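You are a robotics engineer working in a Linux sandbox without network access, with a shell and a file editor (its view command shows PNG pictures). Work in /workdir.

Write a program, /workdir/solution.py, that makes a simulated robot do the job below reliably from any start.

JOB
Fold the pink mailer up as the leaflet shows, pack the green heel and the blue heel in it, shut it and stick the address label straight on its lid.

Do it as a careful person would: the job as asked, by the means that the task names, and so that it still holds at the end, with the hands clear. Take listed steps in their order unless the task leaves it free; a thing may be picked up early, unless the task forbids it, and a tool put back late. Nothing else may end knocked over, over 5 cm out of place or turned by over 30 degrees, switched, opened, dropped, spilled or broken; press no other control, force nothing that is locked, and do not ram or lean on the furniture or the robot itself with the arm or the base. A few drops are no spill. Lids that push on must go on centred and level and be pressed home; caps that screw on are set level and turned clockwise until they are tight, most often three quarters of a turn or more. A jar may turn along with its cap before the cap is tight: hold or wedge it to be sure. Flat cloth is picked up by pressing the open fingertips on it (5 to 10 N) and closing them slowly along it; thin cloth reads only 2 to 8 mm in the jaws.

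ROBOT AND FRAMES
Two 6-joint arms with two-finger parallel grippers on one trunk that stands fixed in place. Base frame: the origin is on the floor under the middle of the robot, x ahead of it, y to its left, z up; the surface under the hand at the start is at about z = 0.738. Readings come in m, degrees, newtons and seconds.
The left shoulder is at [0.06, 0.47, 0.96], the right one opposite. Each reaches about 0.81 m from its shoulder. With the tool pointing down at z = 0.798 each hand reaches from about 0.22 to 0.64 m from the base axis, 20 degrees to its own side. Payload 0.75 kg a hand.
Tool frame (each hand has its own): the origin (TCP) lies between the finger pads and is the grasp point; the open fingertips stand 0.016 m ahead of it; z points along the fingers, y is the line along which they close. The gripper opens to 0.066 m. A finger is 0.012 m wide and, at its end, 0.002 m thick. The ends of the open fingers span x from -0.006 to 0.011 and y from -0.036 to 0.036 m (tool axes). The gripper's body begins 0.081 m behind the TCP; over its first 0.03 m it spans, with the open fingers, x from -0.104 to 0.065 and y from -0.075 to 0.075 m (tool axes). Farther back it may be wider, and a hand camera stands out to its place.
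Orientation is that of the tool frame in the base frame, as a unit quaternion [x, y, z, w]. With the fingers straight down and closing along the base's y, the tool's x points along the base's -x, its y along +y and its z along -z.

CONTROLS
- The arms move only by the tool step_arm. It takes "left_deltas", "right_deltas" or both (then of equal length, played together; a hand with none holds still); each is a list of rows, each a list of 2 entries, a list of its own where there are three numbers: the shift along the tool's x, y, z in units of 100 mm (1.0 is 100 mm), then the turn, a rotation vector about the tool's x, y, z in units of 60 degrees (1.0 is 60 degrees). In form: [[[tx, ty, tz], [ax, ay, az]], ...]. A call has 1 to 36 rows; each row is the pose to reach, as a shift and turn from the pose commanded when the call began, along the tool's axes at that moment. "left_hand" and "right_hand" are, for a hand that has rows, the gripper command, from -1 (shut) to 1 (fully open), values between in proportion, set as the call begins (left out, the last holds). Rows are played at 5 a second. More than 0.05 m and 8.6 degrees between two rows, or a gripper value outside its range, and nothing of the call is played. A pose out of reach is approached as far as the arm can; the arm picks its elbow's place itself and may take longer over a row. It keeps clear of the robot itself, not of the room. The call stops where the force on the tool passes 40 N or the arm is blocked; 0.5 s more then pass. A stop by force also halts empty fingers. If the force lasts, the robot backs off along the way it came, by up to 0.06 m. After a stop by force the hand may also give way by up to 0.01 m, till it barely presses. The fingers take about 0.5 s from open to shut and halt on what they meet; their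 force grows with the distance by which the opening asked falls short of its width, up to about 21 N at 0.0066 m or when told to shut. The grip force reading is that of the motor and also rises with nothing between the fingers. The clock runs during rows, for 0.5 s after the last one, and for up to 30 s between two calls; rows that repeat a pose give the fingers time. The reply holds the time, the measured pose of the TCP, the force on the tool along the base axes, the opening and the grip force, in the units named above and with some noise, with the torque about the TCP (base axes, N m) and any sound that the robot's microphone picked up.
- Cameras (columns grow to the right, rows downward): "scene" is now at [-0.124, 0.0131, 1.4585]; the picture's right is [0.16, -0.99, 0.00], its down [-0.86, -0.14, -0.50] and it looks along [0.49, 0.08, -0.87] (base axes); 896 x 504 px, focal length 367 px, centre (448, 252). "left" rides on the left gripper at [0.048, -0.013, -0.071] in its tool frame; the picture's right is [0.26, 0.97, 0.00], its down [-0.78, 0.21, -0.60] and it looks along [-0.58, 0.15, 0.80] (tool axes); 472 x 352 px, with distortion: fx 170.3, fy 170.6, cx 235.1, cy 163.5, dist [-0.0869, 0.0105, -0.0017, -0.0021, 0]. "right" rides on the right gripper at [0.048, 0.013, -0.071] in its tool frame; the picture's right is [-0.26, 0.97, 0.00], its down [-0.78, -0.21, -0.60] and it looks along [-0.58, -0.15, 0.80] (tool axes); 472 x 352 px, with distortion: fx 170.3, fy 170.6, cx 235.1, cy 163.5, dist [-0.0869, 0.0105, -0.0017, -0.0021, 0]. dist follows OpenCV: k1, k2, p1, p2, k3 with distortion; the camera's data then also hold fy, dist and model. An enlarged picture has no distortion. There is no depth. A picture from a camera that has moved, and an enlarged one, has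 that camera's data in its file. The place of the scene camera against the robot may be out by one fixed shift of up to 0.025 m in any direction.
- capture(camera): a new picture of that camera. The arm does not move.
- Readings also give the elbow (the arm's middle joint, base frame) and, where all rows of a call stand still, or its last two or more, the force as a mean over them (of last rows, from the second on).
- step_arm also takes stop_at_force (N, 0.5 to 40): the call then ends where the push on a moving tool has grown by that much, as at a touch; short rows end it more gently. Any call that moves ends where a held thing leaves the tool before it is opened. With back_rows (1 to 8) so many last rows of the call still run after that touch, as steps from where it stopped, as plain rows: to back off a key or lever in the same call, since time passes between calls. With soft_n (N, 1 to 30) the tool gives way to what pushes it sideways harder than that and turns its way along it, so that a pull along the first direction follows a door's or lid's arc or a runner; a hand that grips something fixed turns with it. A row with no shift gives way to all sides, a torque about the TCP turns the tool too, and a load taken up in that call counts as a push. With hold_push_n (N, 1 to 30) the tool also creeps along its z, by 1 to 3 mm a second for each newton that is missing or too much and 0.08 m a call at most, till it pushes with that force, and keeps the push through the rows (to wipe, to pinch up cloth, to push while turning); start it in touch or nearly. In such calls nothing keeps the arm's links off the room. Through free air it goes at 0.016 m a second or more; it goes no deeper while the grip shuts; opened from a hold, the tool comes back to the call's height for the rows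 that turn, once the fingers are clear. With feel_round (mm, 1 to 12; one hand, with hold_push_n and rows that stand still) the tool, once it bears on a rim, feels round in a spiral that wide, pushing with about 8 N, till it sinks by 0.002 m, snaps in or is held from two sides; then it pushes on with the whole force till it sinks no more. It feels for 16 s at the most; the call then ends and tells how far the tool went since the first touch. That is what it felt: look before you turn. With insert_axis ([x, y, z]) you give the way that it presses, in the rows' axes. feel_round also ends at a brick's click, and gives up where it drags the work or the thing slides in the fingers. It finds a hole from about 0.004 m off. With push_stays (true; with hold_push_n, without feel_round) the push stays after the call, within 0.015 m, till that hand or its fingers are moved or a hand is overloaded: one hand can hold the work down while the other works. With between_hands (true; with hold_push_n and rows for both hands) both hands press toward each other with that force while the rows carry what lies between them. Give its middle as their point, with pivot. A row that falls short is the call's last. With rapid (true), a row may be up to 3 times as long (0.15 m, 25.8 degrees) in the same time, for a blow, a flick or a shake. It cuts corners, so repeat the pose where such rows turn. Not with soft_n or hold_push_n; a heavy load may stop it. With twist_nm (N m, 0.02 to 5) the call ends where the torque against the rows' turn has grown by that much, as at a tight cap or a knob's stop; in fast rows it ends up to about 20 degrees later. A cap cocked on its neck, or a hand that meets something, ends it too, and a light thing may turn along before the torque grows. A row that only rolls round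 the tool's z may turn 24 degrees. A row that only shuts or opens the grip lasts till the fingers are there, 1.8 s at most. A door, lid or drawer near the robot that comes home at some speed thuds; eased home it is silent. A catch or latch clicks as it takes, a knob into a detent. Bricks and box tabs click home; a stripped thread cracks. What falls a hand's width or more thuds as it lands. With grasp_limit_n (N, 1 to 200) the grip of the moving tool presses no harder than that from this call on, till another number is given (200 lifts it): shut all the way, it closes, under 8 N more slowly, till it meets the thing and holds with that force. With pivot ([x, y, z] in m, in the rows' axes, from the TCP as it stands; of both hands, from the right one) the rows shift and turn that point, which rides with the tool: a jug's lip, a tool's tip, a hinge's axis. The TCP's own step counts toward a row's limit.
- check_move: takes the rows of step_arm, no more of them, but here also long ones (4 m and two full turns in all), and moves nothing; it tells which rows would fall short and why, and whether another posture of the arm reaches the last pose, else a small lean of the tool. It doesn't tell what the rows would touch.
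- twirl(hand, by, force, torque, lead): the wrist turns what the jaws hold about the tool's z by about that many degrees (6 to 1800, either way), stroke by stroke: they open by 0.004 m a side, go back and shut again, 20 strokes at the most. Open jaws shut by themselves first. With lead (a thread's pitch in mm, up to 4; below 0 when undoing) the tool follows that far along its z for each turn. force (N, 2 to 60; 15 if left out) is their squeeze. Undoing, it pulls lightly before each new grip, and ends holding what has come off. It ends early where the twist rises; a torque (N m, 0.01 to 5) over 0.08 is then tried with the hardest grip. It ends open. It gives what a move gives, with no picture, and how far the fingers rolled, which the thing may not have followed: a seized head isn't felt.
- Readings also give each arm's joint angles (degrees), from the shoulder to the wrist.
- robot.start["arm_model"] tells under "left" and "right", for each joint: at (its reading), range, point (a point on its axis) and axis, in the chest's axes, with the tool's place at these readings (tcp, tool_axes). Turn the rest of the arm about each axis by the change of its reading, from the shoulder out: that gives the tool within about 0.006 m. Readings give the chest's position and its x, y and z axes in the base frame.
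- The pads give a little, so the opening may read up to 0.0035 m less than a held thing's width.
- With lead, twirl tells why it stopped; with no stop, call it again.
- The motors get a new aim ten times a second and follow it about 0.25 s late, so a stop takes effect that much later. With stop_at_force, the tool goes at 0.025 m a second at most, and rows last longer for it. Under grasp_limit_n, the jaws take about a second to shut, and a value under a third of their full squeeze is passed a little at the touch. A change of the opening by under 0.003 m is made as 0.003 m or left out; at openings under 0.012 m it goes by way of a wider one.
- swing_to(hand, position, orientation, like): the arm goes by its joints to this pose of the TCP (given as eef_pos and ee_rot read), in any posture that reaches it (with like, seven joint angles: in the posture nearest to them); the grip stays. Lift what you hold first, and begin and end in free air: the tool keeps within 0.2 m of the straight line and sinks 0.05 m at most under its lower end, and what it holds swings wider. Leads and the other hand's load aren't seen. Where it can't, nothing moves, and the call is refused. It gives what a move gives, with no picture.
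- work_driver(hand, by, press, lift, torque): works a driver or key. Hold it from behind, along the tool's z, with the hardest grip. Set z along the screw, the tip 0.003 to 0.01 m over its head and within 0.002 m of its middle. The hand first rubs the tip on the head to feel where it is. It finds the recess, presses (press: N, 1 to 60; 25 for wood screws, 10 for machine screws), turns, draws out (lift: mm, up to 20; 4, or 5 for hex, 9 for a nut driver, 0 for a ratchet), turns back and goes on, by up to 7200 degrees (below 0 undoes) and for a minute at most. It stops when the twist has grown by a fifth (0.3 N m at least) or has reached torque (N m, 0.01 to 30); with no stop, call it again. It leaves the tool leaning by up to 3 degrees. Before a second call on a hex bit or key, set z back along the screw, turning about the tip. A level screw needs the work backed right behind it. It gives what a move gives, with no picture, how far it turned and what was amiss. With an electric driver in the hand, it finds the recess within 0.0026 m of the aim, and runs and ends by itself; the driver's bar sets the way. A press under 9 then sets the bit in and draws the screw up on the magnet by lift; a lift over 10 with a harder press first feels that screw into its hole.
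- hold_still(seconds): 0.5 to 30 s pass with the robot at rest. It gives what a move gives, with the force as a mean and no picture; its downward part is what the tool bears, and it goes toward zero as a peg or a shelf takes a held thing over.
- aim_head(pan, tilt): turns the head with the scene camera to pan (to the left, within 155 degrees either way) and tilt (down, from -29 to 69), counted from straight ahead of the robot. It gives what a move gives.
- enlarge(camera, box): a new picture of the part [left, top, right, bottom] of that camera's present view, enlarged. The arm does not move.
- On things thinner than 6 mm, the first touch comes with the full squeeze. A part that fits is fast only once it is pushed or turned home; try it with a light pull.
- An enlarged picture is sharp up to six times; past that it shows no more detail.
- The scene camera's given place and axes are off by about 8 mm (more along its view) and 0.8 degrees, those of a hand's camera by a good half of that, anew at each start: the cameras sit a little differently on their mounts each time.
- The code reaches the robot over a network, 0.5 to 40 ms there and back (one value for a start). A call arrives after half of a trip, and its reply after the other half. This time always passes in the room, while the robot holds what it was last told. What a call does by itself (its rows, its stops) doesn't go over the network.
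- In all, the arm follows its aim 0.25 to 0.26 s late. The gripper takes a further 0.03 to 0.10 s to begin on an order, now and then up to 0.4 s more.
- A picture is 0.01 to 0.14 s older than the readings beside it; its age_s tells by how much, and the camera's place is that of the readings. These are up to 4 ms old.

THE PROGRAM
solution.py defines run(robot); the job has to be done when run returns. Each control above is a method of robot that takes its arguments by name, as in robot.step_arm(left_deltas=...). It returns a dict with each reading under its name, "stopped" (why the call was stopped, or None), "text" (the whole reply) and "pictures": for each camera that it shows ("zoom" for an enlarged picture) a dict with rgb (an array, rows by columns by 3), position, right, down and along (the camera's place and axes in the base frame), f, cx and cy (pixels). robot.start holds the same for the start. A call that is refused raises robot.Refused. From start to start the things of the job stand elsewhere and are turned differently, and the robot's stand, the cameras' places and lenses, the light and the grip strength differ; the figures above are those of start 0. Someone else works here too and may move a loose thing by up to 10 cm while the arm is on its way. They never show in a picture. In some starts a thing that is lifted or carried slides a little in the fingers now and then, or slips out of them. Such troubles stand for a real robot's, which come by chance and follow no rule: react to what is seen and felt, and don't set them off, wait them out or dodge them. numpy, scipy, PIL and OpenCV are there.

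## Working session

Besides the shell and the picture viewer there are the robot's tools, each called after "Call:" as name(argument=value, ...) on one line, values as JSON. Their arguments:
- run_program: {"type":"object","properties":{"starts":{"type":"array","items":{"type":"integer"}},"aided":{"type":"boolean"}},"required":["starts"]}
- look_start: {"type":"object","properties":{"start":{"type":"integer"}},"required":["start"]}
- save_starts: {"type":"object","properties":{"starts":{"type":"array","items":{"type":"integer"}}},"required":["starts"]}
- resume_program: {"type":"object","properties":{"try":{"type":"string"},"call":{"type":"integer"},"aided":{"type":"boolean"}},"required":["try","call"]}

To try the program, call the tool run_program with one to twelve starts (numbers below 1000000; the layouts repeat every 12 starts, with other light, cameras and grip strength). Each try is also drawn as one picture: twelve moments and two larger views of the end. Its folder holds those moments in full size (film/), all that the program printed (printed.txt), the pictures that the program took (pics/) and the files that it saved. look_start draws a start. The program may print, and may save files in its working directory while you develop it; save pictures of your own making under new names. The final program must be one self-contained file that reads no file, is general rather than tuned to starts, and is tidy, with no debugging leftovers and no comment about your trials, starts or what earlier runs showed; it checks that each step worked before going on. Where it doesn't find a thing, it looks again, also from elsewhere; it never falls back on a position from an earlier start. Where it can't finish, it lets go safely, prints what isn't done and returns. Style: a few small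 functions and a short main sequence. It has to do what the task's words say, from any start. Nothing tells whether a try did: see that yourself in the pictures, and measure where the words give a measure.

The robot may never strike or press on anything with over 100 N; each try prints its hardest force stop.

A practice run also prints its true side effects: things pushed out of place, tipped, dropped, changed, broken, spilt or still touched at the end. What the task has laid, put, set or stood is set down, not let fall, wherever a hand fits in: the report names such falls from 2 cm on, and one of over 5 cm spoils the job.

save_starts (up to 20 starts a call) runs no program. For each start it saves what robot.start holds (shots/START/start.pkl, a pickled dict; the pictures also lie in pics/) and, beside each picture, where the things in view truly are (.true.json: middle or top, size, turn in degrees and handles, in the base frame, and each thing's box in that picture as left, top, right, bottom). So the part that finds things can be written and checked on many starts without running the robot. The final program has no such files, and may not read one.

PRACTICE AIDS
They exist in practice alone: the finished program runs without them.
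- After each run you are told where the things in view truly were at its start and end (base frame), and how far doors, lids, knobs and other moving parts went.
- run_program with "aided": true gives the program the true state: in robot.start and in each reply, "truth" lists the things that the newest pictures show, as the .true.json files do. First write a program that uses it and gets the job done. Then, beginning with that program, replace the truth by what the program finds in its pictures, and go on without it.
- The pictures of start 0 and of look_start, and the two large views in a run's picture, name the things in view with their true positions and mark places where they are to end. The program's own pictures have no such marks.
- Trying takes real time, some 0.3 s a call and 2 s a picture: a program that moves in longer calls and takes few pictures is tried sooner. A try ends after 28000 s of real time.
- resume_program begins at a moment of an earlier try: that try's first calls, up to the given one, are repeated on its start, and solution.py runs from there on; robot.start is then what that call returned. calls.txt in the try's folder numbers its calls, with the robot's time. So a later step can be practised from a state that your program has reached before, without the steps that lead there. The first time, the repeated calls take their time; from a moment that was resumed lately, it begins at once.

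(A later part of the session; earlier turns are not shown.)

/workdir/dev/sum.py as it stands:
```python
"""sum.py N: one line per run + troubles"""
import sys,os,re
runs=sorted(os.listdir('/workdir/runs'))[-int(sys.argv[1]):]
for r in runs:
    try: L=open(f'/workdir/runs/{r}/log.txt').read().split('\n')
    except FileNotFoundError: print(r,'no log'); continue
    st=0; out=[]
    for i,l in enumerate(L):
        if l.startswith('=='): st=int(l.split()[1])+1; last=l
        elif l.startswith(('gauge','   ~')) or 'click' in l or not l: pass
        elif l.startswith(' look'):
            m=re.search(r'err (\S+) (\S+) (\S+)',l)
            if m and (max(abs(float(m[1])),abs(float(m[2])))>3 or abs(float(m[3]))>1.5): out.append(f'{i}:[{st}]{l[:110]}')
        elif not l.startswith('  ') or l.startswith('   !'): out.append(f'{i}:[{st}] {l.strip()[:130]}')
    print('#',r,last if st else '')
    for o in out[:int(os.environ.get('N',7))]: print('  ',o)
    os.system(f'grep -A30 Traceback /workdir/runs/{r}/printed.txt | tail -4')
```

Call:
run_program(starts=[3,5,6,7,8,10,23,28], aided=true)

```text
start 3: the program ran to its end; ended at 1142 s after 619 calls; force stops 0; side effects: none; picture: runs/093_start3/film.png
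truly, at the start (base frame, m): pink mailer middle [0.337, 0.037, 0.745], turned -104.0 degrees; green heel middle [0.36, 0.385, 0.753], turned -7.0 degrees; pink mailer inside top [0.341, 0.036, 0.747], turned -104.0 degrees; blue heel middle [0.531, 0.244, 0.753], turned 15.0 degrees; address label middle [0.428, -0.192, 0.819], turned -121.0 degrees; pink mailer right outer wall middle [0.308, -0.078, 0.745], turned to -0.0 degrees (shut 90.0, open 0.0); pink mailer right back ear middle [0.391, -0.089, 0.745], turned to 0.0 degrees (shut 90.0, open 0.0); pink mailer right wall top middle [0.3, -0.111, 0.745], turned to 0.0 degrees (shut 90.0, open 0.0); pink mailer back wall middle [0.419, 0.016, 0.745], turned to -0.0 degrees (shut 90.0, open 0.0); pink mailer right inner wall middle [0.292, -0.143, 0.745], turned to 0.0 degrees (shut 90.0, open 0.0); pink mailer right front ear middle [0.23, -0.048, 0.745], turned to -0.0 degrees (shut 90.0, open 0.0); pink mailer right lid wing middle [0.476, -0.101, 0.745], turned to 0.0 degrees (shut 90.0, open 0.0); pink mailer front wall middle [0.256, 0.058, 0.745], turned to 0.0 degrees (shut 90.0, open 0.0); pink mailer lid middle [0.5, -0.004, 0.745], turned to -0.0 degrees (shut 90.0, open 0.0); label feeder middle [0.469, -0.217, 0.781], turned -121.0 degrees; pink mailer left back ear middle [0.445, 0.122, 0.745], turned to 0.0 degrees (shut 90.0, open 0.0)
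truly, at the end (base frame, m): pink mailer middle [0.413, 0.086, 0.745], turned -92.0 degrees; green heel middle [0.409, 0.057, 0.756], turned 178.0 degrees; pink mailer inside top [0.417, 0.085, 0.747], turned -92.0 degrees; blue heel middle [0.407, 0.116, 0.756], turned -4.0 degrees; address label middle [0.412, 0.072, 0.807], turned -92.0 degrees; pink mailer left wall top middle [0.417, 0.171, 0.806], turned to 87.5 degrees (shut 90.0, open 0.0); pink mailer right wall top middle [0.409, 0.0, 0.807], turned to 79.9 degrees (shut 90.0, open 0.0); pink mailer left front ear middle [0.386, 0.172, 0.775], turned to 89.5 degrees (shut 90.0, open 0.0); pink mailer left outer wall middle [0.417, 0.174, 0.776], turned to 89.5 degrees (shut 90.0, open 0.0); pink mailer right front ear middle [0.379, 0.002, 0.775], turned to 89.5 degrees (shut 90.0, open 0.0); pink mailer left lid wing middle [0.417, 0.163, 0.782], turned to 89.0 degrees (shut 90.0, open 0.0); pink mailer left inner wall middle [0.416, 0.167, 0.777], turned to 91.8 degrees (shut 90.0, open 0.0); pink mailer right outer wall middle [0.409, -0.003, 0.776], turned to 89.7 degrees (shut 90.0, open 0.0); pink mailer right inner wall middle [0.41, 0.004, 0.778], turned to 100.4 degrees (shut 90.0, open 0.0); pink mailer right lid wing middle [0.411, 0.008, 0.782], turned to 87.9 degrees (shut 90.0, open 0.0); pink mailer left back ear middle [0.446, 0.169, 0.774], turned to 89.5 degrees (shut 90.0, open 0.0)
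truly, parts that move: pink mailer right outer wall turns from 90 (shut) to 0 (open) degrees: -0 at the start, -0.6 to 90.5 on the way, 89.7 at the end; pink mailer right back ear turns from 90 (shut) to 0 (open) degrees: 0 at the start, -23 to 156.3 on the way, 89.5 at the end; pink mailer right wall top turns from 90 (shut) to 0 (open) degrees: 0 at the start, -0.4 to 81 on the way, 79.9 at the end; pink mailer back wall turns from 90 (shut) to 0 (open) degrees: -0 at the start, -0 to 146.4 on the way, 91 at the end; pink mailer right inner wall turns from 90 (shut) to 0 (open) degrees: 0 at the start, 0 to 112.6 on the way, 100.4 at the end; pink mailer right front ear turns from 90 (shut) to 0 (open) degrees: -0 at the start, -29.2 to 172 on the way, 89.5 at the end; pink mailer right lid wing turns from 90 (shut) to 0 (open) degrees: 0 at the start, -0.4 to 95.3 on the way, 87.9 at the end; pink mailer front wall turns from 90 (shut) to 0 (open) degrees: 0 at the start, 0 to 149.3 on the way, 89.4 at the end

start 5: the program ran to its end; ended at 1184 s after 654 calls; force stops 0; side effects: none; picture: runs/093_start5/film.png
truly, at the start (base frame, m): pink mailer middle [0.318, 0.194, 0.74], turned -78.0 degrees; green heel middle [0.323, 0.469, 0.748], turned -149.0 degrees; pink mailer inside top [0.322, 0.195, 0.741], turned -78.0 degrees; blue heel middle [0.469, 0.424, 0.748], turned -29.0 degrees; address label middle [0.445, -0.222, 0.814], turned -82.0 degrees; pink mailer right front ear middle [0.259, 0.07, 0.74], turned to -0.0 degrees (shut 90.0, open 0.0); pink mailer right wall top middle [0.349, 0.044, 0.74], turned to 0.0 degrees (shut 90.0, open 0.0); pink mailer right inner wall middle [0.356, 0.012, 0.74], turned to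 0.0 degrees (shut 90.0, open 0.0); pink mailer right outer wall middle [0.343, 0.077, 0.74], turned to -0.0 degrees (shut 90.0, open 0.0); pink mailer right back ear middle [0.422, 0.104, 0.74], turned to 0.0 degrees (shut 90.0, open 0.0); pink mailer front wall middle [0.236, 0.176, 0.74], turned to 0.0 degrees (shut 90.0, open 0.0); pink mailer left inner wall middle [0.28, 0.376, 0.74], turned to 0.0 degrees (shut 90.0, open 0.0); pink mailer left wall top middle [0.287, 0.343, 0.74], turned to 0.0 degrees (shut 90.0, open 0.0); pink mailer left back ear middle [0.377, 0.317, 0.74], turned to 0.0 degrees (shut 90.0, open 0.0); pink mailer left outer wall middle [0.294, 0.31, 0.74], turned to -0.0 degrees (shut 90.0, open 0.0); pink mailer back wall middle [0.401, 0.211, 0.74], turned to -0.0 degrees (shut 90.0, open 0.0)
truly, at the end (base frame, m): pink mailer middle [0.413, 0.083, 0.74], turned -95.0 degrees; green heel middle [0.409, 0.052, 0.751], turned -89.0 degrees; pink mailer inside top [0.417, 0.083, 0.741], turned -95.0 degrees; blue heel middle [0.409, 0.117, 0.751], turned 175.0 degrees; address label middle [0.412, 0.069, 0.801], turned -96.0 degrees; pink mailer left wall top middle [0.421, 0.168, 0.801], turned to 87.1 degrees (shut 90.0, open 0.0); pink mailer right wall top middle [0.405, -0.002, 0.801], turned to 79.9 degrees (shut 90.0, open 0.0); pink mailer left front ear middle [0.39, 0.171, 0.769], turned to 89.5 degrees (shut 90.0, open 0.0); pink mailer right front ear middle [0.375, 0.001, 0.769], turned to 89.5 degrees (shut 90.0, open 0.0); pink mailer left outer wall middle [0.421, 0.171, 0.771], turned to 89.5 degrees (shut 90.0, open 0.0); pink mailer left lid wing middle [0.421, 0.16, 0.776], turned to 89.0 degrees (shut 90.0, open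 0.0); pink mailer left inner wall middle [0.42, 0.164, 0.771], turned to 92.2 degrees (shut 90.0, open 0.0); pink mailer right outer wall middle [0.405, -0.005, 0.771], turned to 89.6 degrees (shut 90.0, open 0.0); pink mailer right inner wall middle [0.406, 0.002, 0.772], turned to 99.3 degrees (shut 90.0, open 0.0); pink mailer right lid wing middle [0.407, 0.006, 0.776], turned to 89.0 degrees (shut 90.0, open 0.0); pink mailer left back ear middle [0.45, 0.165, 0.768], turned to 89.5 degrees (shut 90.0, open 0.0)
truly, parts that move: pink mailer right front ear turns from 90 (shut) to 0 (open) degrees: -0 at the start, -28.2 to 172 on the way, 89.5 at the end; pink mailer right wall top turns from 90 (shut) to 0 (open) degrees: 0 at the start, -0.3 to 81 on the way, 79.9 at the end; pink mailer right inner wall turns from 90 (shut) to 0 (open) degrees: 0 at the start, 0 to 110.9 on the way, 99.3 at the end; pink mailer right outer wall turns from 90 (shut) to 0 (open) degrees: -0 at the start, -0.6 to 90.4 on the way, 89.6 at the end; pink mailer right back ear turns from 90 (shut) to 0 (open) degrees: 0 at the start, -25.3 to 156.1 on the way, 89.5 at the end; pink mailer front wall turns from 90 (shut) to 0 (open) degrees: 0 at the start, 0 to 149 on the way, 89.4 at the end; pink mailer left inner wall turns from 90 (shut) to 0 (open) degrees: 0 at the start, 0 to 111.3 on the way, 92.2 at the end; pink mailer left wall top turns from 90 (shut) to 0 (open) degrees: 0 at the start, -0.4 to 99.4 on the way, 87.1 at the end

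start 6: the program ran to its end; ended at 1166 s after 621 calls; force stops 0; side effects: none; picture: runs/093_start6/film.png
truly, at the start (base frame, m): pink mailer middle [0.338, 0.098, 0.74], turned -59.0 degrees; green heel middle [0.276, 0.383, 0.748], turned 11.0 degrees; pink mailer inside top [0.342, 0.1, 0.741], turned -59.0 degrees; blue heel middle [0.436, 0.388, 0.748], turned 112.0 degrees; address label middle [0.458, -0.162, 0.814], turned -107.0 degrees; pink mailer left lid wing middle [0.43, 0.27, 0.74], turned to 0.0 degrees (shut 90.0, open 0.0); pink mailer right front ear middle [0.323, -0.038, 0.74], turned to -0.0 degrees (shut 90.0, open 0.0); pink mailer left back ear middle [0.353, 0.234, 0.74], turned to 0.0 degrees (shut 90.0, open 0.0); pink mailer front wall middle [0.266, 0.055, 0.74], turned to 0.0 degrees (shut 90.0, open 0.0); pink mailer right outer wall middle [0.4, -0.004, 0.74], turned to -0.0 degrees (shut 90.0, open 0.0); pink mailer right wall top middle [0.417, -0.033, 0.74], turned to 0.0 degrees (shut 90.0, open 0.0); pink mailer left inner wall middle [0.242, 0.258, 0.74], turned to 0.0 degrees (shut 90.0, open 0.0); pink mailer right inner wall middle [0.434, -0.061, 0.74], turned to 0.0 degrees (shut 90.0, open 0.0); pink mailer tuck flap middle [0.549, 0.226, 0.74], turned to -0.0 degrees (shut 90.0, open 0.0); pink mailer left wall top middle [0.259, 0.229, 0.74], turned to 0.0 degrees (shut 90.0, open 0.0); pink mailer lid middle [0.482, 0.185, 0.74], turned to -0.0 degrees (shut 90.0, open 0.0)
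truly, at the end (base frame, m): pink mailer middle [0.416, 0.082, 0.74], turned -88.0 degrees; green heel middle [0.411, 0.053, 0.751], turned 3.0 degrees; pink mailer inside top [0.42, 0.082, 0.741], turned -88.0 degrees; blue heel middle [0.409, 0.111, 0.751], turned 1.0 degrees; address label middle [0.418, 0.067, 0.801], turned -88.0 degrees; pink mailer left wall top middle [0.413, 0.167, 0.801], turned to 87.1 degrees (shut 90.0, open 0.0); pink mailer right wall top middle [0.418, -0.004, 0.801], turned to 87.0 degrees (shut 90.0, open 0.0); pink mailer left outer wall middle [0.413, 0.17, 0.771], turned to 89.5 degrees (shut 90.0, open 0.0); pink mailer right front ear middle [0.388, -0.004, 0.769], turned to 89.5 degrees (shut 90.0, open 0.0); pink mailer left front ear middle [0.383, 0.166, 0.769], turned to 89.5 degrees (shut 90.0, open 0.0); pink mailer left lid wing middle [0.415, 0.159, 0.776], turned to 89.0 degrees (shut 90.0, open 0.0); pink mailer left inner wall middle [0.413, 0.163, 0.771], turned to 92.2 degrees (shut 90.0, open 0.0); pink mailer right outer wall middle [0.418, -0.007, 0.771], turned to 89.6 degrees (shut 90.0, open 0.0); pink mailer left back ear middle [0.443, 0.168, 0.769], turned to 89.5 degrees (shut 90.0, open 0.0); pink mailer right inner wall middle [0.418, 0.0, 0.771], turned to 93.4 degrees (shut 90.0, open 0.0); pink mailer right lid wing middle [0.419, 0.004, 0.776], turned to 87.8 degrees (shut 90.0, open 0.0)
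truly, parts that move: pink mailer left lid wing turns from 90 (shut) to 0 (open) degrees: 0 at the start, -0.5 to 95.1 on the way, 89 at the end; pink mailer right front ear turns from 90 (shut) to 0 (open) degrees: -0 at the start, -29.7 to 172 on the way, 89.5 at the end; pink mailer left back ear turns from 90 (shut) to 0 (open) degrees: 0 at the start, -23.4 to 159.4 on the way, 89.5 at the end; pink mailer front wall turns from 90 (shut) to 0 (open) degrees: 0 at the start, 0 to 149.4 on the way, 89.4 at the end; pink mailer right outer wall turns from 90 (shut) to 0 (open) degrees: -0 at the start, -0.6 to 90.6 on the way, 89.6 at the end; pink mailer right wall top turns from 90 (shut) to 0 (open) degrees: 0 at the start, -0.4 to 90.8 on the way, 87 at the end; pink mailer left inner wall turns from 90 (shut) to 0 (open) degrees: 0 at the start, 0 to 110.8 on the way, 92.2 at the end; pink mailer right inner wall turns from 90 (shut) to 0 (open) degrees: 0 at the start, 0 to 111 on the way, 93.4 at the end

start 7: the program ran to its end; ended at 124 s after 65 calls; force stops 0; side effects: none; picture: runs/093_start7/film.png
truly, at the start (base frame, m): pink mailer middle [0.235, 0.121, 0.735], turned -78.0 degrees; green heel middle [0.437, 0.334, 0.743], turned 168.0 degrees; pink mailer inside top [0.239, 0.121, 0.737], turned -78.0 degrees; blue heel middle [0.333, 0.338, 0.743], turned -107.0 degrees; address label middle [0.353, -0.206, 0.809], turned -87.0 degrees; pink mailer right outer wall middle [0.261, 0.004, 0.735], turned to -0.0 degrees (shut 90.0, open 0.0); pink mailer right back ear middle [0.34, 0.032, 0.735], turned to 0.0 degrees (shut 90.0, open 0.0); pink mailer right wall top middle [0.268, -0.029, 0.735], turned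 to 0.0 degrees (shut 90.0, open 0.0); pink mailer right inner wall middle [0.275, -0.061, 0.735], turned to 0.0 degrees (shut 90.0, open 0.0); pink mailer right front ear middle [0.177, -0.003, 0.735], turned to -0.0 degrees (shut 90.0, open 0.0); pink mailer back wall middle [0.318, 0.139, 0.735], turned to -0.0 degrees (shut 90.0, open 0.0); pink mailer right lid wing middle [0.42, 0.059, 0.735], turned to 0.0 degrees (shut 90.0, open 0.0); pink mailer front wall middle [0.153, 0.103, 0.735], turned to -0.0 degrees (shut 90.0, open 0.0); pink mailer lid middle [0.399, 0.156, 0.735], turned to -0.0 degrees (shut 90.0, open 0.0); label feeder middle [0.401, -0.203, 0.771], turned -87.0 degrees; pink mailer left back ear middle [0.293, 0.244, 0.735], turned to 0.0 degrees (shut 90.0, open 0.0)
truly, at the end (base frame, m): pink mailer middle [0.235, 0.121, 0.735], turned -78.0 degrees; green heel middle [0.437, 0.334, 0.743], turned 168.0 degrees; pink mailer inside top [0.239, 0.121, 0.737], turned -78.0 degrees; blue heel middle [0.333, 0.338, 0.743], turned -107.0 degrees; address label middle [0.353, -0.206, 0.809], turned -87.0 degrees; medium bare heel middle [0.292, -0.337, 0.743], turned 77.0 degrees; long divider middle [0.415, -0.398, 0.751], turned 7.0 degrees; long divider middle [0.419, -0.427, 0.751], turned 7.0 degrees; short divider middle [0.423, -0.457, 0.751], turned 7.0 degrees; large bare heel middle [0.396, -0.324, 0.745], turned -68.0 degrees; short divider middle [0.426, -0.487, 0.751], turned 7.0 degrees; divider rack middle [0.421, -0.442, 0.741], turned -83.0 degrees; pink mailer left inner wall middle [0.196, 0.302, 0.735], turned to 0.0 degrees (shut 90.0, open 0.0); pink mailer left back ear middle [0.293, 0.244, 0.735], turned to 0.0 degrees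 (shut 90.0, open 0.0); pink mailer left wall top middle [0.203, 0.27, 0.735], turned to 0.0 degrees (shut 90.0, open 0.0); pink mailer left lid wing middle [0.378, 0.253, 0.735], turned to 0.0 degrees (shut 90.0, open 0.0)
truly, parts that move: pink mailer right outer wall turns from 90 (shut) to 0 (open) degrees: -0 at the start, -0 to -0 on the way, -0 at the end; pink mailer right back ear turns from 90 (shut) to 0 (open) degrees: 0 at the start, 0 to 0 on the way, 0 at the end; pink mailer right wall top turns from 90 (shut) to 0 (open) degrees: 0 at the start, 0 to 0 on the way, 0 at the end; pink mailer right inner wall turns from 90 (shut) to 0 (open) degrees: 0 at the start, 0 to 0 on the way, 0 at the end; pink mailer right front ear turns from 90 (shut) to 0 (open) degrees: -0 at the start, -0 to -0 on the way, -0 at the end; pink mailer back wall turns from 90 (shut) to 0 (open) degrees: -0 at the start, -0 to -0 on the way, -0 at the end; pink mailer right lid wing turns from 90 (shut) to 0 (open) degrees: 0 at the start, 0 to 0 on the way, 0 at the end; pink mailer front wall turns from 90 (shut) to 0 (open) degrees: -0 at the start, -0 to -0 on the way, -0 at the end

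start 8: the program ran to its end; ended at 1059 s after 576 calls; force stops 0; side effects: none; picture: runs/093_start8/film.png
truly, at the start (base frame, m): pink mailer middle [0.306, 0.218, 0.738], turned -85.0 degrees; green heel middle [0.341, 0.497, 0.746], turned -90.0 degrees; pink mailer inside top [0.31, 0.218, 0.739], turned -85.0 degrees; blue heel middle [0.249, 0.503, 0.746], turned -23.0 degrees; address label middle [0.41, -0.137, 0.812], turned -108.0 degrees; pink mailer right inner wall middle [0.323, 0.033, 0.738], turned to 0.0 degrees (shut 90.0, open 0.0); pink mailer right wall top middle [0.32, 0.066, 0.738], turned to 0.0 degrees (shut 90.0, open 0.0); pink mailer right outer wall middle [0.317, 0.099, 0.738], turned to -0.0 degrees (shut 90.0, open 0.0); pink mailer right front ear middle [0.233, 0.102, 0.738], turned to -0.0 degrees (shut 90.0, open 0.0); pink mailer right back ear middle [0.399, 0.117, 0.738], turned to 0.0 degrees (shut 90.0, open 0.0); pink mailer front wall middle [0.222, 0.21, 0.738], turned to 0.0 degrees (shut 90.0, open 0.0); pink mailer left wall top middle [0.292, 0.37, 0.738], turned to 0.0 degrees (shut 90.0, open 0.0); pink mailer left inner wall middle [0.289, 0.403, 0.738], turned to 0.0 degrees (shut 90.0, open 0.0); pink mailer left outer wall middle [0.295, 0.336, 0.738], turned to -0.0 degrees (shut 90.0, open 0.0); pink mailer back wall middle [0.39, 0.226, 0.738], turned to -0.0 degrees (shut 90.0, open 0.0); pink mailer right lid wing middle [0.482, 0.135, 0.738], turned to 0.0 degrees (shut 90.0, open 0.0)
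truly, at the end (base frame, m): pink mailer middle [0.413, 0.084, 0.738], turned -93.0 degrees; green heel middle [0.406, 0.057, 0.749], turned -179.0 degrees; pink mailer inside top [0.417, 0.084, 0.739], turned -93.0 degrees; blue heel middle [0.407, 0.117, 0.749], turned 178.0 degrees; address label middle [0.412, 0.071, 0.798], turned -93.0 degrees; pink mailer left wall top middle [0.417, 0.169, 0.799], turned to 87.8 degrees (shut 90.0, open 0.0); pink mailer right wall top middle [0.41, -0.001, 0.799], turned to 84.0 degrees (shut 90.0, open 0.0); label feeder middle [0.454, -0.152, 0.774], turned -108.0 degrees; pink mailer left front ear middle [0.387, 0.17, 0.767], turned to 89.5 degrees (shut 90.0, open 0.0); pink mailer left outer wall middle [0.418, 0.172, 0.768], turned to 89.5 degrees (shut 90.0, open 0.0); pink mailer right front ear middle [0.379, 0.0, 0.767], turned to 89.5 degrees (shut 90.0, open 0.0); pink mailer left lid wing middle [0.418, 0.161, 0.774], turned to 89.0 degrees (shut 90.0, open 0.0); pink mailer left inner wall middle [0.417, 0.165, 0.769], turned to 91.5 degrees (shut 90.0, open 0.0); pink mailer right outer wall middle [0.409, -0.004, 0.768], turned to 89.6 degrees (shut 90.0, open 0.0); pink mailer right inner wall middle [0.41, 0.003, 0.769], turned to 95.3 degrees (shut 90.0, open 0.0); pink mailer right lid wing middle [0.411, 0.007, 0.774], turned to 88.9 degrees (shut 90.0, open 0.0)
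truly, parts that move: pink mailer right inner wall turns from 90 (shut) to 0 (open) degrees: 0 at the start, -0.2 to 110.6 on the way, 95.3 at the end; pink mailer right wall top turns from 90 (shut) to 0 (open) degrees: 0 at the start, -0.1 to 90.6 on the way, 84 at the end; pink mailer right outer wall turns from 90 (shut) to 0 (open) degrees: -0 at the start, -34.2 to 90.5 on the way, 89.6 at the end; pink mailer right front ear turns from 90 (shut) to 0 (open) degrees: -0 at the start, -28.2 to 172 on the way, 89.5 at the end; pink mailer right back ear turns from 90 (shut) to 0 (open) degrees: 0 at the start, -22.6 to 160 on the way, 89.5 at the end; pink mailer front wall turns from 90 (shut) to 0 (open) degrees: 0 at the start, 0 to 148.8 on the way, 89.4 at the end; pink mailer left wall top turns from 90 (shut) to 0 (open) degrees: 0 at the start, -0.4 to 99.4 on the way, 87.8 at the end; pink mailer left inner wall turns from 90 (shut) to 0 (open) degrees: 0 at the start, 0 to 109.8 on the way, 91.5 at the end

start 10: the program ran to its end; ended at 1149 s after 623 calls; force stops 0; side effects: none; picture: runs/093_start10/film.png
truly, at the start (base frame, m): pink mailer middle [0.302, 0.197, 0.744], turned -91.0 degrees; green heel middle [0.371, 0.496, 0.752], turned 30.0 degrees; pink mailer inside top [0.306, 0.197, 0.746], turned -91.0 degrees; blue heel middle [0.416, 0.33, 0.754], turned 69.0 degrees; address label middle [0.493, -0.153, 0.818], turned -60.0 degrees; pink mailer right inner wall middle [0.298, 0.011, 0.744], turned to 0.0 degrees (shut 90.0, open 0.0); pink mailer right wall top middle [0.299, 0.044, 0.744], turned to 0.0 degrees (shut 90.0, open 0.0); pink mailer right outer wall middle [0.299, 0.078, 0.744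], turned to -0.0 degrees (shut 90.0, open 0.0); pink mailer left inner wall middle [0.305, 0.383, 0.744], turned to 0.0 degrees (shut 90.0, open 0.0); pink mailer right front ear middle [0.216, 0.09, 0.744], turned to -0.0 degrees (shut 90.0, open 0.0); pink mailer right back ear middle [0.383, 0.087, 0.744], turned to 0.0 degrees (shut 90.0, open 0.0); pink mailer left wall top middle [0.305, 0.35, 0.744], turned to -0.0 degrees (shut 90.0, open 0.0); pink mailer left outer wall middle [0.304, 0.316, 0.744], turned to -0.0 degrees (shut 90.0, open 0.0); pink mailer left back ear middle [0.387, 0.304, 0.744], turned to -0.0 degrees (shut 90.0, open 0.0); pink mailer right lid wing middle [0.468, 0.094, 0.744], turned to 0.0 degrees (shut 90.0, open 0.0); pink mailer left lid wing middle [0.471, 0.293, 0.744], turned to 0.0 degrees (shut 90.0, open 0.0)
truly, at the end (base frame, m): pink mailer middle [0.413, 0.075, 0.744], turned -86.0 degrees; green heel middle [0.411, 0.045, 0.755], turned -172.0 degrees; pink mailer inside top [0.417, 0.075, 0.746], turned -86.0 degrees; blue heel middle [0.405, 0.109, 0.755], turned 2.0 degrees; address label middle [0.412, 0.059, 0.805], turned -88.0 degrees; pink mailer left wall top middle [0.407, 0.16, 0.805], turned to 88.8 degrees (shut 90.0, open 0.0); pink mailer right wall top middle [0.419, -0.01, 0.805], turned to 86.8 degrees (shut 90.0, open 0.0); pink mailer right front ear middle [0.388, -0.012, 0.773], turned to 89.5 degrees (shut 90.0, open 0.0); pink mailer left outer wall middle [0.406, 0.163, 0.775], turned to 89.5 degrees (shut 90.0, open 0.0); pink mailer left lid wing middle [0.408, 0.152, 0.78], turned to 89.0 degrees (shut 90.0, open 0.0); pink mailer left front ear middle [0.376, 0.158, 0.773], turned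 to 89.5 degrees (shut 90.0, open 0.0); pink mailer left inner wall middle [0.407, 0.156, 0.775], turned to 90.6 degrees (shut 90.0, open 0.0); pink mailer right outer wall middle [0.419, -0.013, 0.775], turned to 89.6 degrees (shut 90.0, open 0.0); pink mailer left back ear middle [0.436, 0.162, 0.773], turned to 89.5 degrees (shut 90.0, open 0.0); pink mailer right lid wing middle [0.419, -0.002, 0.78], turned to 89.0 degrees (shut 90.0, open 0.0); pink mailer right inner wall middle [0.418, -0.006, 0.776], turned to 92.5 degrees (shut 90.0, open 0.0)
truly, parts that move: pink mailer right inner wall turns from 90 (shut) to 0 (open) degrees: 0 at the start, -0.2 to 110.6 on the way, 92.5 at the end; pink mailer right wall top turns from 90 (shut) to 0 (open) degrees: 0 at the start, -0.1 to 98 on the way, 86.8 at the end; pink mailer right outer wall turns from 90 (shut) to 0 (open) degrees: -0 at the start, -32.4 to 90.5 on the way, 89.6 at the end; pink mailer left inner wall turns from 90 (shut) to 0 (open) degrees: 0 at the start, 0 to 107.7 on the way, 90.6 at the end; pink mailer right front ear turns from 90 (shut) to 0 (open) degrees: -0 at the start, -27.8 to 172 on the way, 89.5 at the end; pink mailer right back ear turns from 90 (shut) to 0 (open) degrees: 0 at the start, -27.9 to 161.1 on the way, 89.5 at the end; pink mailer left wall top turns from 90 (shut) to 0 (open) degrees: -0 at the start, -0.4 to 99.5 on the way, 88.8 at the end; pink mailer left outer wall turns from 90 (shut) to 0 (open) degrees: -0 at the start, -1.9 to 90.5 on the way, 89.5 at the end

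start 23: the program ran to its end; ended at 1117 s after 605 calls; force stops 0; side effects: none; picture: runs/093_start23/film.png
truly, at the start (base frame, m): pink mailer middle [0.337, 0.186, 0.733], turned -118.0 degrees; green heel middle [0.36, 0.471, 0.741], turned 0.0 degrees; pink mailer inside top [0.34, 0.185, 0.735], turned -118.0 degrees; blue heel middle [0.436, 0.503, 0.741], turned 100.0 degrees; address label middle [0.439, -0.143, 0.807], turned -79.0 degrees; pink mailer right inner wall middle [0.249, 0.022, 0.733], turned to 0.0 degrees (shut 90.0, open 0.0); pink mailer right wall top middle [0.264, 0.052, 0.733], turned to 0.0 degrees (shut 90.0, open 0.0); pink mailer right outer wall middle [0.28, 0.082, 0.733], turned to -0.0 degrees (shut 90.0, open 0.0); pink mailer right back ear middle [0.358, 0.051, 0.733], turned to 0.0 degrees (shut 90.0, open 0.0); pink mailer right front ear middle [0.212, 0.13, 0.733], turned to -0.0 degrees (shut 90.0, open 0.0); pink mailer right lid wing middle [0.437, 0.02, 0.733], turned to 0.0 degrees (shut 90.0, open 0.0); pink mailer left inner wall middle [0.424, 0.35, 0.733], turned to 0.0 degrees (shut 90.0, open 0.0); pink mailer back wall middle [0.411, 0.146, 0.733], turned to -0.0 degrees (shut 90.0, open 0.0); pink mailer left wall top middle [0.409, 0.321, 0.733], turned to 0.0 degrees (shut 90.0, open 0.0); pink mailer left front ear middle [0.315, 0.322, 0.733], turned to -0.0 degrees (shut 90.0, open 0.0); pink mailer left outer wall middle [0.393, 0.291, 0.733], turned to -0.0 degrees (shut 90.0, open 0.0)
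truly, at the end (base frame, m): pink mailer middle [0.407, 0.081, 0.733], turned -88.0 degrees; green heel middle [0.399, 0.054, 0.744], turned -178.0 degrees; pink mailer inside top [0.411, 0.082, 0.735], turned -88.0 degrees; blue heel middle [0.394, 0.115, 0.744], turned 1.0 degrees; address label middle [0.406, 0.068, 0.794], turned -89.0 degrees; pink mailer left wall top middle [0.404, 0.167, 0.794], turned to 86.9 degrees (shut 90.0, open 0.0); pink mailer right wall top middle [0.409, -0.004, 0.794], turned to 86.7 degrees (shut 90.0, open 0.0); pink mailer right front ear middle [0.378, -0.004, 0.763], turned to 89.5 degrees (shut 90.0, open 0.0); pink mailer left outer wall middle [0.404, 0.17, 0.764], turned to 89.6 degrees (shut 90.0, open 0.0); pink mailer left front ear middle [0.374, 0.166, 0.763], turned to 89.5 degrees (shut 90.0, open 0.0); pink mailer left lid wing middle [0.406, 0.159, 0.77], turned to 89.0 degrees (shut 90.0, open 0.0); pink mailer left inner wall middle [0.404, 0.163, 0.765], turned to 92.5 degrees (shut 90.0, open 0.0); pink mailer right outer wall middle [0.409, -0.007, 0.764], turned to 89.6 degrees (shut 90.0, open 0.0); pink mailer left back ear middle [0.434, 0.167, 0.762], turned to 89.5 degrees (shut 90.0, open 0.0); pink mailer right inner wall middle [0.409, 0.0, 0.765], turned to 93.7 degrees (shut 90.0, open 0.0); pink mailer right lid wing middle [0.41, 0.004, 0.769], turned to 87.8 degrees (shut 90.0, open 0.0)
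truly, parts that move: pink mailer right inner wall turns from 90 (shut) to 0 (open) degrees: 0 at the start, -0.2 to 111.1 on the way, 93.7 at the end; pink mailer right wall top turns from 90 (shut) to 0 (open) degrees: 0 at the start, -0.1 to 88.4 on the way, 86.7 at the end; pink mailer right outer wall turns from 90 (shut) to 0 (open) degrees: -0 at the start, -36 to 90.6 on the way, 89.6 at the end; pink mailer right back ear turns from 90 (shut) to 0 (open) degrees: 0 at the start, -22.7 to 159.8 on the way, 89.5 at the end; pink mailer right front ear turns from 90 (shut) to 0 (open) degrees: -0 at the start, -28.1 to 172 on the way, 89.5 at the end; pink mailer right lid wing turns from 90 (shut) to 0 (open) degrees: 0 at the start, 0 to 96.2 on the way, 87.8 at the end; pink mailer left inner wall turns from 90 (shut) to 0 (open) degrees: 0 at the start, 0 to 108.3 on the way, 92.5 at the end; pink mailer back wall turns from 90 (shut) to 0 (open) degrees: -0 at the start, -0 to 146.3 on the way, 91 at the end

start 28: the program ran to its end; ended at 1136 s after 622 calls; force stops 0; side effects: none; picture: runs/093_start28/film.png
truly, at the start (base frame, m): pink mailer middle [0.317, 0.14, 0.74], turned -85.0 degrees; green heel middle [0.278, 0.424, 0.748], turned -126.0 degrees; pink mailer inside top [0.321, 0.14, 0.741], turned -85.0 degrees; blue heel middle [0.441, 0.366, 0.748], turned -170.0 degrees; address label middle [0.427, -0.138, 0.814], turned -90.0 degrees; pink mailer left inner wall middle [0.301, 0.325, 0.74], turned to 0.0 degrees (shut 90.0, open 0.0); pink mailer left wall top middle [0.304, 0.292, 0.74], turned to 0.0 degrees (shut 90.0, open 0.0); pink mailer right wall top middle [0.331, -0.012, 0.74], turned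 to 0.0 degrees (shut 90.0, open 0.0); pink mailer right outer wall middle [0.328, 0.021, 0.74], turned to -0.0 degrees (shut 90.0, open 0.0); pink mailer right front ear middle [0.244, 0.025, 0.74], turned to -0.0 degrees (shut 90.0, open 0.0); pink mailer right inner wall middle [0.333, -0.045, 0.74], turned to 0.0 degrees (shut 90.0, open 0.0); pink mailer left outer wall middle [0.307, 0.259, 0.74], turned to -0.0 degrees (shut 90.0, open 0.0); pink mailer left front ear middle [0.225, 0.241, 0.74], turned to -0.0 degrees (shut 90.0, open 0.0); pink mailer left back ear middle [0.391, 0.255, 0.74], turned to 0.0 degrees (shut 90.0, open 0.0); pink mailer right back ear middle [0.41, 0.039, 0.74], turned to 0.0 degrees (shut 90.0, open 0.0); pink mailer front wall middle [0.234, 0.133, 0.74], turned to 0.0 degrees (shut 90.0, open 0.0)
truly, at the end (base frame, m): pink mailer middle [0.418, 0.075, 0.74], turned -93.0 degrees; green heel middle [0.409, 0.047, 0.751], turned 179.0 degrees; pink mailer inside top [0.422, 0.075, 0.741], turned -93.0 degrees; blue heel middle [0.411, 0.107, 0.751], turned -2.0 degrees; address label middle [0.415, 0.061, 0.8], turned -93.0 degrees; pink mailer left wall top middle [0.423, 0.16, 0.801], turned to 87.6 degrees (shut 90.0, open 0.0); pink mailer right wall top middle [0.413, -0.01, 0.801], turned to 87.7 degrees (shut 90.0, open 0.0); pink mailer right front ear middle [0.382, -0.008, 0.769], turned to 89.5 degrees (shut 90.0, open 0.0); pink mailer left front ear middle [0.392, 0.162, 0.769], turned to 89.5 degrees (shut 90.0, open 0.0); pink mailer left outer wall middle [0.423, 0.164, 0.771], turned to 89.5 degrees (shut 90.0, open 0.0); pink mailer left lid wing middle [0.423, 0.152, 0.776], turned to 89.0 degrees (shut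 90.0, open 0.0); pink mailer left inner wall middle [0.423, 0.156, 0.771], turned to 91.7 degrees (shut 90.0, open 0.0); pink mailer right outer wall middle [0.412, -0.013, 0.771], turned to 89.6 degrees (shut 90.0, open 0.0); label feeder middle [0.474, -0.138, 0.776], turned -89.0 degrees; pink mailer right inner wall middle [0.413, -0.007, 0.771], turned to 92.7 degrees (shut 90.0, open 0.0); pink mailer right lid wing middle [0.414, -0.003, 0.776], turned to 87.8 degrees (shut 90.0, open 0.0)
truly, parts that move: pink mailer left inner wall turns from 90 (shut) to 0 (open) degrees: 0 at the start, 0 to 108.2 on the way, 91.7 at the end; pink mailer left wall top turns from 90 (shut) to 0 (open) degrees: 0 at the start, -0.4 to 99.5 on the way, 87.6 at the end; pink mailer right wall top turns from 90 (shut) to 0 (open) degrees: 0 at the start, -0.1 to 96.1 on the way, 87.7 at the end; pink mailer right outer wall turns from 90 (shut) to 0 (open) degrees: -0 at the start, -30.9 to 90.5 on the way, 89.6 at the end; pink mailer right front ear turns from 90 (shut) to 0 (open) degrees: -0 at the start, -28.4 to 172 on the way, 89.5 at the end; pink mailer right inner wall turns from 90 (shut) to 0 (open) degrees: 0 at the start, -0.2 to 111.2 on the way, 92.7 at the end; pink mailer left outer wall turns from 90 (shut) to 0 (open) degrees: -0 at the start, -3.1 to 90.4 on the way, 89.5 at the end; pink mailer left front ear turns from 90 (shut) to 0 (open) degrees: -0 at the start, -28.4 to 172 on the way, 89.5 at the end
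```

```bash
cd /workdir/dev; sed -i 's/abs(float(m\[2\])))>3 or abs(float(m\[3\]))>1.5/abs(float(m[2])))>5 or abs(float(m[3]))>2/' sum.py; python3 sum.py 8
```

```text
# 093_start10 == 19 the label ok, call 623, t 1149
   104:[12] ! stopped in row 4 (right hand): the held thing left the tool; the commanded pose is now the measured one
   160:[17] AGAIN shutting the lid
# 093_start23 == 19 the label ok, call 605, t 1117
   49:[4] look s14 0s cover 0.98 moved 1.0 49.5 1.5 err -3.2 5.3 1.3 B72 ro0/-14 rt0/14
# 093_start28 == 19 the label ok, call 622, t 1136
   110:[12] ! stopped in row 4 (right hand): the held thing left the tool; the commanded pose is now the measured one
# 093_start3 == 19 the label ok, call 619, t 1142
   109:[12] ! stopped in row 4 (right hand): the held thing left the tool; the commanded pose is now the measured one
   163:[17] ! stopped in row 5 (right hand): the held thing left the tool; the commanded pose is now the measured one
# 093_start5 == 19 the label ok, call 654, t 1184
# 093_start6 == 19 the label ok, call 621, t 1165
# 093_start7 
   1:[0] FAILED the views of the blank disagree
# 093_start8 == 19 the label ok, call 576, t 1059
   135:[15] look s32 0s cover 0.91 moved -3.0 -1.5 -1.0 err -1.3 -5.2 -0.6 T11/3
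```

```bash
cd /workdir; cat runs/093_start7/log.txt | cut -c1-150; for r in 093_start3 093_start5 093_start8 093_start28; do echo $r; sed -n '/== 11 /,/== 12 /p' runs/$r/log.txt | sed -n '/squeezed/,$p' | cut -c1-170; done;  sed -n '/== 15 /,/== 17 /p' runs/093_start10/log.txt | cut -c1-180 | tail -n +9
```

```text
  scatter 2.89 z 0.7365 moved 0.0000 | 
FAILED the views of the blank disagree
  failed s6 | l (-254,119,266) m(11,2,3) F(1,4,2) w66.0 g0.1 | r (524,-51,265) m(6,-2,2) F(-1,5,1) w66.0 g0.1 | 
093_start3
  squeezed | r (84,-16,14) m(-1,-1,-2) F(10,-5,0) w8.5 g32.1 | F87 B82 lbe81 rt67 ri113 | off -0.8 -0.7 0.5
  rocked | r (84,-15,14) m(0,0,-1) F(15,-5,4) w10.1 g31.2 | F87 B82 lbe81 rt72 ri108 | off -1.1 -0.0 1.1
  rocked | r (85,-15,13) m(1,0,-2) F(15,-5,4) w9.9 g32.4 | F87 B82 lbe81 rt74 ri106 | off -0.8 0.2 1.1 t1
  rocked | r (85,-15,11) m(1,0,-4) F(15,-6,2) w9.7 g31.8 | F87 B83 lbe81 rt77 ri103 | off -0.1 0.2 1.2 t1
  rocked | r (86,-15,11) m(1,0,-4) F(16,-5,2) w9.4 g31.8 | F87 B83 lbe81 rt79 ri101 | off 0.3 0.2 1.1 t2
   ! stopped in row 4 (right hand): the held thing left the tool; the commanded pose is now the measured one
   ! heard: click, click
  seat | r (86,-32,63) m(2,-2,-1) F(0,-2,18) w0.0 g25.4 | F87 lbe81 rt81 ri99 | off -0.8 -1.8 -0.1
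 look s33 1s cover 0.98 moved -1.0 -2.0 -0.3 err 0.1 -0.0 -0.5 ro90 rt83 ri90/99
== 12 the right side ok, call 423, t 763
093_start5
  squeezed | r (84,-14,16) m(-1,1,0) F(7,-3,5) w9.0 g21.8 | F87 B82 lbe80 rt69 ri111 | off -1.3 1.0 1.2
  rocked | r (84,-14,16) m(1,1,1) F(18,-6,7) w10.0 g22.0 | F87 B82 lbe80 rt72 ri108 | off -1.3 1.0 1.2
  rocked | r (85,-15,10) m(1,0,-5) F(14,-5,2) w10.0 g22.3 | F87 B82 lbe80 rt74 ri106 | off -0.6 1.5 1.2 t1
  rocked | r (85,-15,9) m(2,0,-6) F(15,-6,1) w9.5 g21.8 | F87 B83 lbe80 rt76 ri104 | off -0.1 2.0 1.2 t1
  rocked | r (86,-15,9) m(2,0,-6) F(8,-3,1) w9.5 g22.0 | F87 B83 lbe80 rt77 ri103 | off 0.2 1.4 1.2 t2
   ! heard: click, click
  seat | r (87,-32,63) m(3,-2,-1) F(-4,2,21) w0.0 g15.0 | F86 B83 lbe80 rt80 ri99 | off 0.0 -0.7 0.1
 look s33 1s cover 0.99 moved -1.5 -1.0 -0.3 err -1.6 -0.3 -0.4 rbe83/90 ro90 rt84 ri90/99
== 12 the right side ok, call 441, t 786
093_start8
  squeezed | r (85,-14,15) m(0,1,-1) F(2,-1,4) w8.9 g21.0 | F87 B84 lbe83 rt69 ri111 | off 0.2 0.6 0.9
  rocked | r (85,-14,15) m(1,1,0) F(14,-6,6) w10.4 g21.6 | F87 B84 lbe83 rt75 ri105 | off -0.1 0.8 1.1
   ! heard: click, click
  rocked | r (86,-14,11) m(1,1,-4) F(16,-6,2) w10.7 g20.8 | F87 B84 lbe83 rt80 ri100 | off 0.2 0.8 1.0
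  seat | r (84,-31,62) m(1,-1,-2) F(-4,2,16) w0.0 g14.8 | F87 lbe83 rt86 ri95 | off 0.4 0.6 0.9
 look s23 1s cover 0.98 moved -1.5 0.0 0.2 err -1.9 -0.4 -0.6 rbe80/90 ro90 rt88 ri87/95
== 12 the right side ok, call 381, t 692
093_start28
  squeezed | r (85,-13,18) m(0,2,2) F(9,-5,6) w8.8 g32.8 | F86 B85 lbe82 rt69 ri111 | off -0.1 -0.2 1.0
  rocked | r (85,-12,17) m(0,3,2) F(13,-3,7) w10.5 g33.5 | F87 B85 lbe82 rt75 ri105 | off -0.5 0.6 1.4
   ! heard: click, click
   ! stopped in row 4 (right hand): the held thing left the tool; the commanded pose is now the measured one
  rocked | r (85,-13,17) m(0,2,2) F(18,-7,0) w9.1 g32.6 | F87 B87 lbe82 lo3 rt81 ri99 | off 0.2 2.4 2.2 t3
  seat | r (82,-31,64) m(0,-1,0) F(-5,2,21) w0.0 g23.8 | lbe82 | off -0.1 -1.1 0.2
 look s32 1s cover 0.99 moved -1.0 -2.5 -0.2 err -0.8 -1.5 -0.5 ro90 rt84 ri90
== 12 the right side ok, call 426, t 755
  left | l (-77,-18,82) m(1,-2,-2) F(-4,-1,4) w1.9 g22.6 | r (108,-62,138) m(-1,0,-2) F(-7,0,-4) w22.4 g0.1 | L49 T3 rt87 | off 1.5 -0.7 -0.3
  on lid s38 | l (-77,-18,82) m(1,-2,-3) F(-4,-3,2) w1.9 g23.5 | r (9,-17,128) m(-1,3,7) F(-3,3,7) w0.0 g16.1 | L49 T3 rt87 | off 1.5 -1.8 -1.2
   ~ box moved 1.5 -10.0 -3.8 call 504 l(-78,-65,110)
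  out | l (-78,-65,110) m(1,-1,-1) F(5,3,-4) w22.1 g0.1 | r (10,-19,122) m(0,1,1) F(-1,2,2) w0.0 g16.0 | L47 T3 rt87 | off 2.8 -11.8 -5.0
  left | l (-108,-66,140) m(1,-2,-1) F(5,2,-4) w22.1 g0.2 | r (10,-19,122) m(0,1,1) F(-2,1,3) w0.0 g16.3 | L47 T3 rt87 | off 2.5 -11.6 -4.6
  pressed | r (11,-23,85) m(1,-3,-1) F(-4,1,6) w0.0 g16.0 | L71 T3 rt87 | off 2.9 -14.8 -5.5
   ~ box moved 0.3 -4.3 -1.2 call 507 r(10,-20,148)
 look s39 1s cover 0.79 moved 1.5 -22.0 -6.5 err -0.8 -3.1 0.2 L48 T12/3 lw93/88 rw85
== 16 the lid's wings ok, call 511, t 946
  tuck | l (-1,61,43) m(-1,2,-2) F(1,10,0) w0.0 g17.9 | r (1,-35,69) m(2,3,0) F(10,-5,2) w0.0 g15.9 | L42 T122 rt87 | off -0.3 4.3 2.8 t1
  rolled | l (1,60,43) m(1,1,-2) F(4,10,-1) w0.0 g18.0 | r (8,-8,104) m(1,2,0) F(5,-5,2) w50.9 g1.6 | L47 T116 rt87 | off 0.2 2.7 3.1
  settled | l (1,60,43) m(1,1,-2) F(3,9,0) w0.0 g18.1 | r (8,-7,104) m(1,2,0) F(3,-3,2) w50.9 g1.5 | L47 T116 rt87 | off 0.2 2.7 3.1
  close | l (1,60,44) m(1,1,-1) F(3,8,-3) w0.0 g17.6 | r (9,-11,79) m(2,9,4) F(-1,2,9) w49.0 g4.3 | L64 T129 rt87 | off -0.0 0.3 3.3
  free | r (6,-27,135) m(0,1,0) F(10,-3,0) w50.9 g0.0 | L47 T70 | off -1.0 1.8 2.7
  shut | r (3,-46,68) m(-3,-16,3) F(1,-7,19) w0.0 g18.2 | L86 T48 rt87 | off -2.4 5.0 4.5
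 look s40 0s cover 0.96 moved -3.0 -0.5 4.5 err -1.4 -3.8 0.1 L72/62 T86
AGAIN shutting the lid
   ~ box moved 0.5 1.6 6.8 call 539 r(-1,-34,71)
  tuck | l (0,61,45) m(0,2,0) F(4,10,0) w0.0 g18.2 | r (-1,-34,71) m(0,4,2) F(8,-7,4) w0.0 g18.2 | L49 T121 rt87 | off 1.8 3.1 8.0 t2
  rolled | l (1,61,46) m(1,2,1) F(2,8,-4) w0.0 g18.0 | r (7,-6,105) m(0,2,1) F(5,-4,2) w50.9 g1.2 | L50 T116 rt87 | off -0.2 3.3 6.9
  settled | l (1,61,46) m(1,2,1) F(3,8,-4) w0.0 g18.2 | r (6,-6,105) m(-1,2,1) F(3,-4,2) w50.6 g0.7 | L50 T116 rt87 | off -0.9 3.3 6.6 t1
  close | l (1,61,46) m(1,2,1) F(4,7,-2) w0.0 g17.7 | r (9,-12,78) m(2,7,3) F(-2,1,6) w51.5 g3.5 | L67 T121 rt87 | off -0.4 3.3 6.2
  free | r (5,-26,137) m(-1,0,2) F(9,-5,0) w49.9 g0.1 | L66 T105 | off -0.6 1.4 5.0
  shut | r (9,-33,61) m(3,-3,-4) F(0,-1,18) w0.0 g16.0 | L92 T88 rt87 | off 2.2 1.4 5.5
 look s41 0s cover 0.96 moved 0.5 0.5 5.5 err -1.5 -0.8 0.1 L96/92 T89
== 17 shutting the lid ok, call 553, t 1037
```

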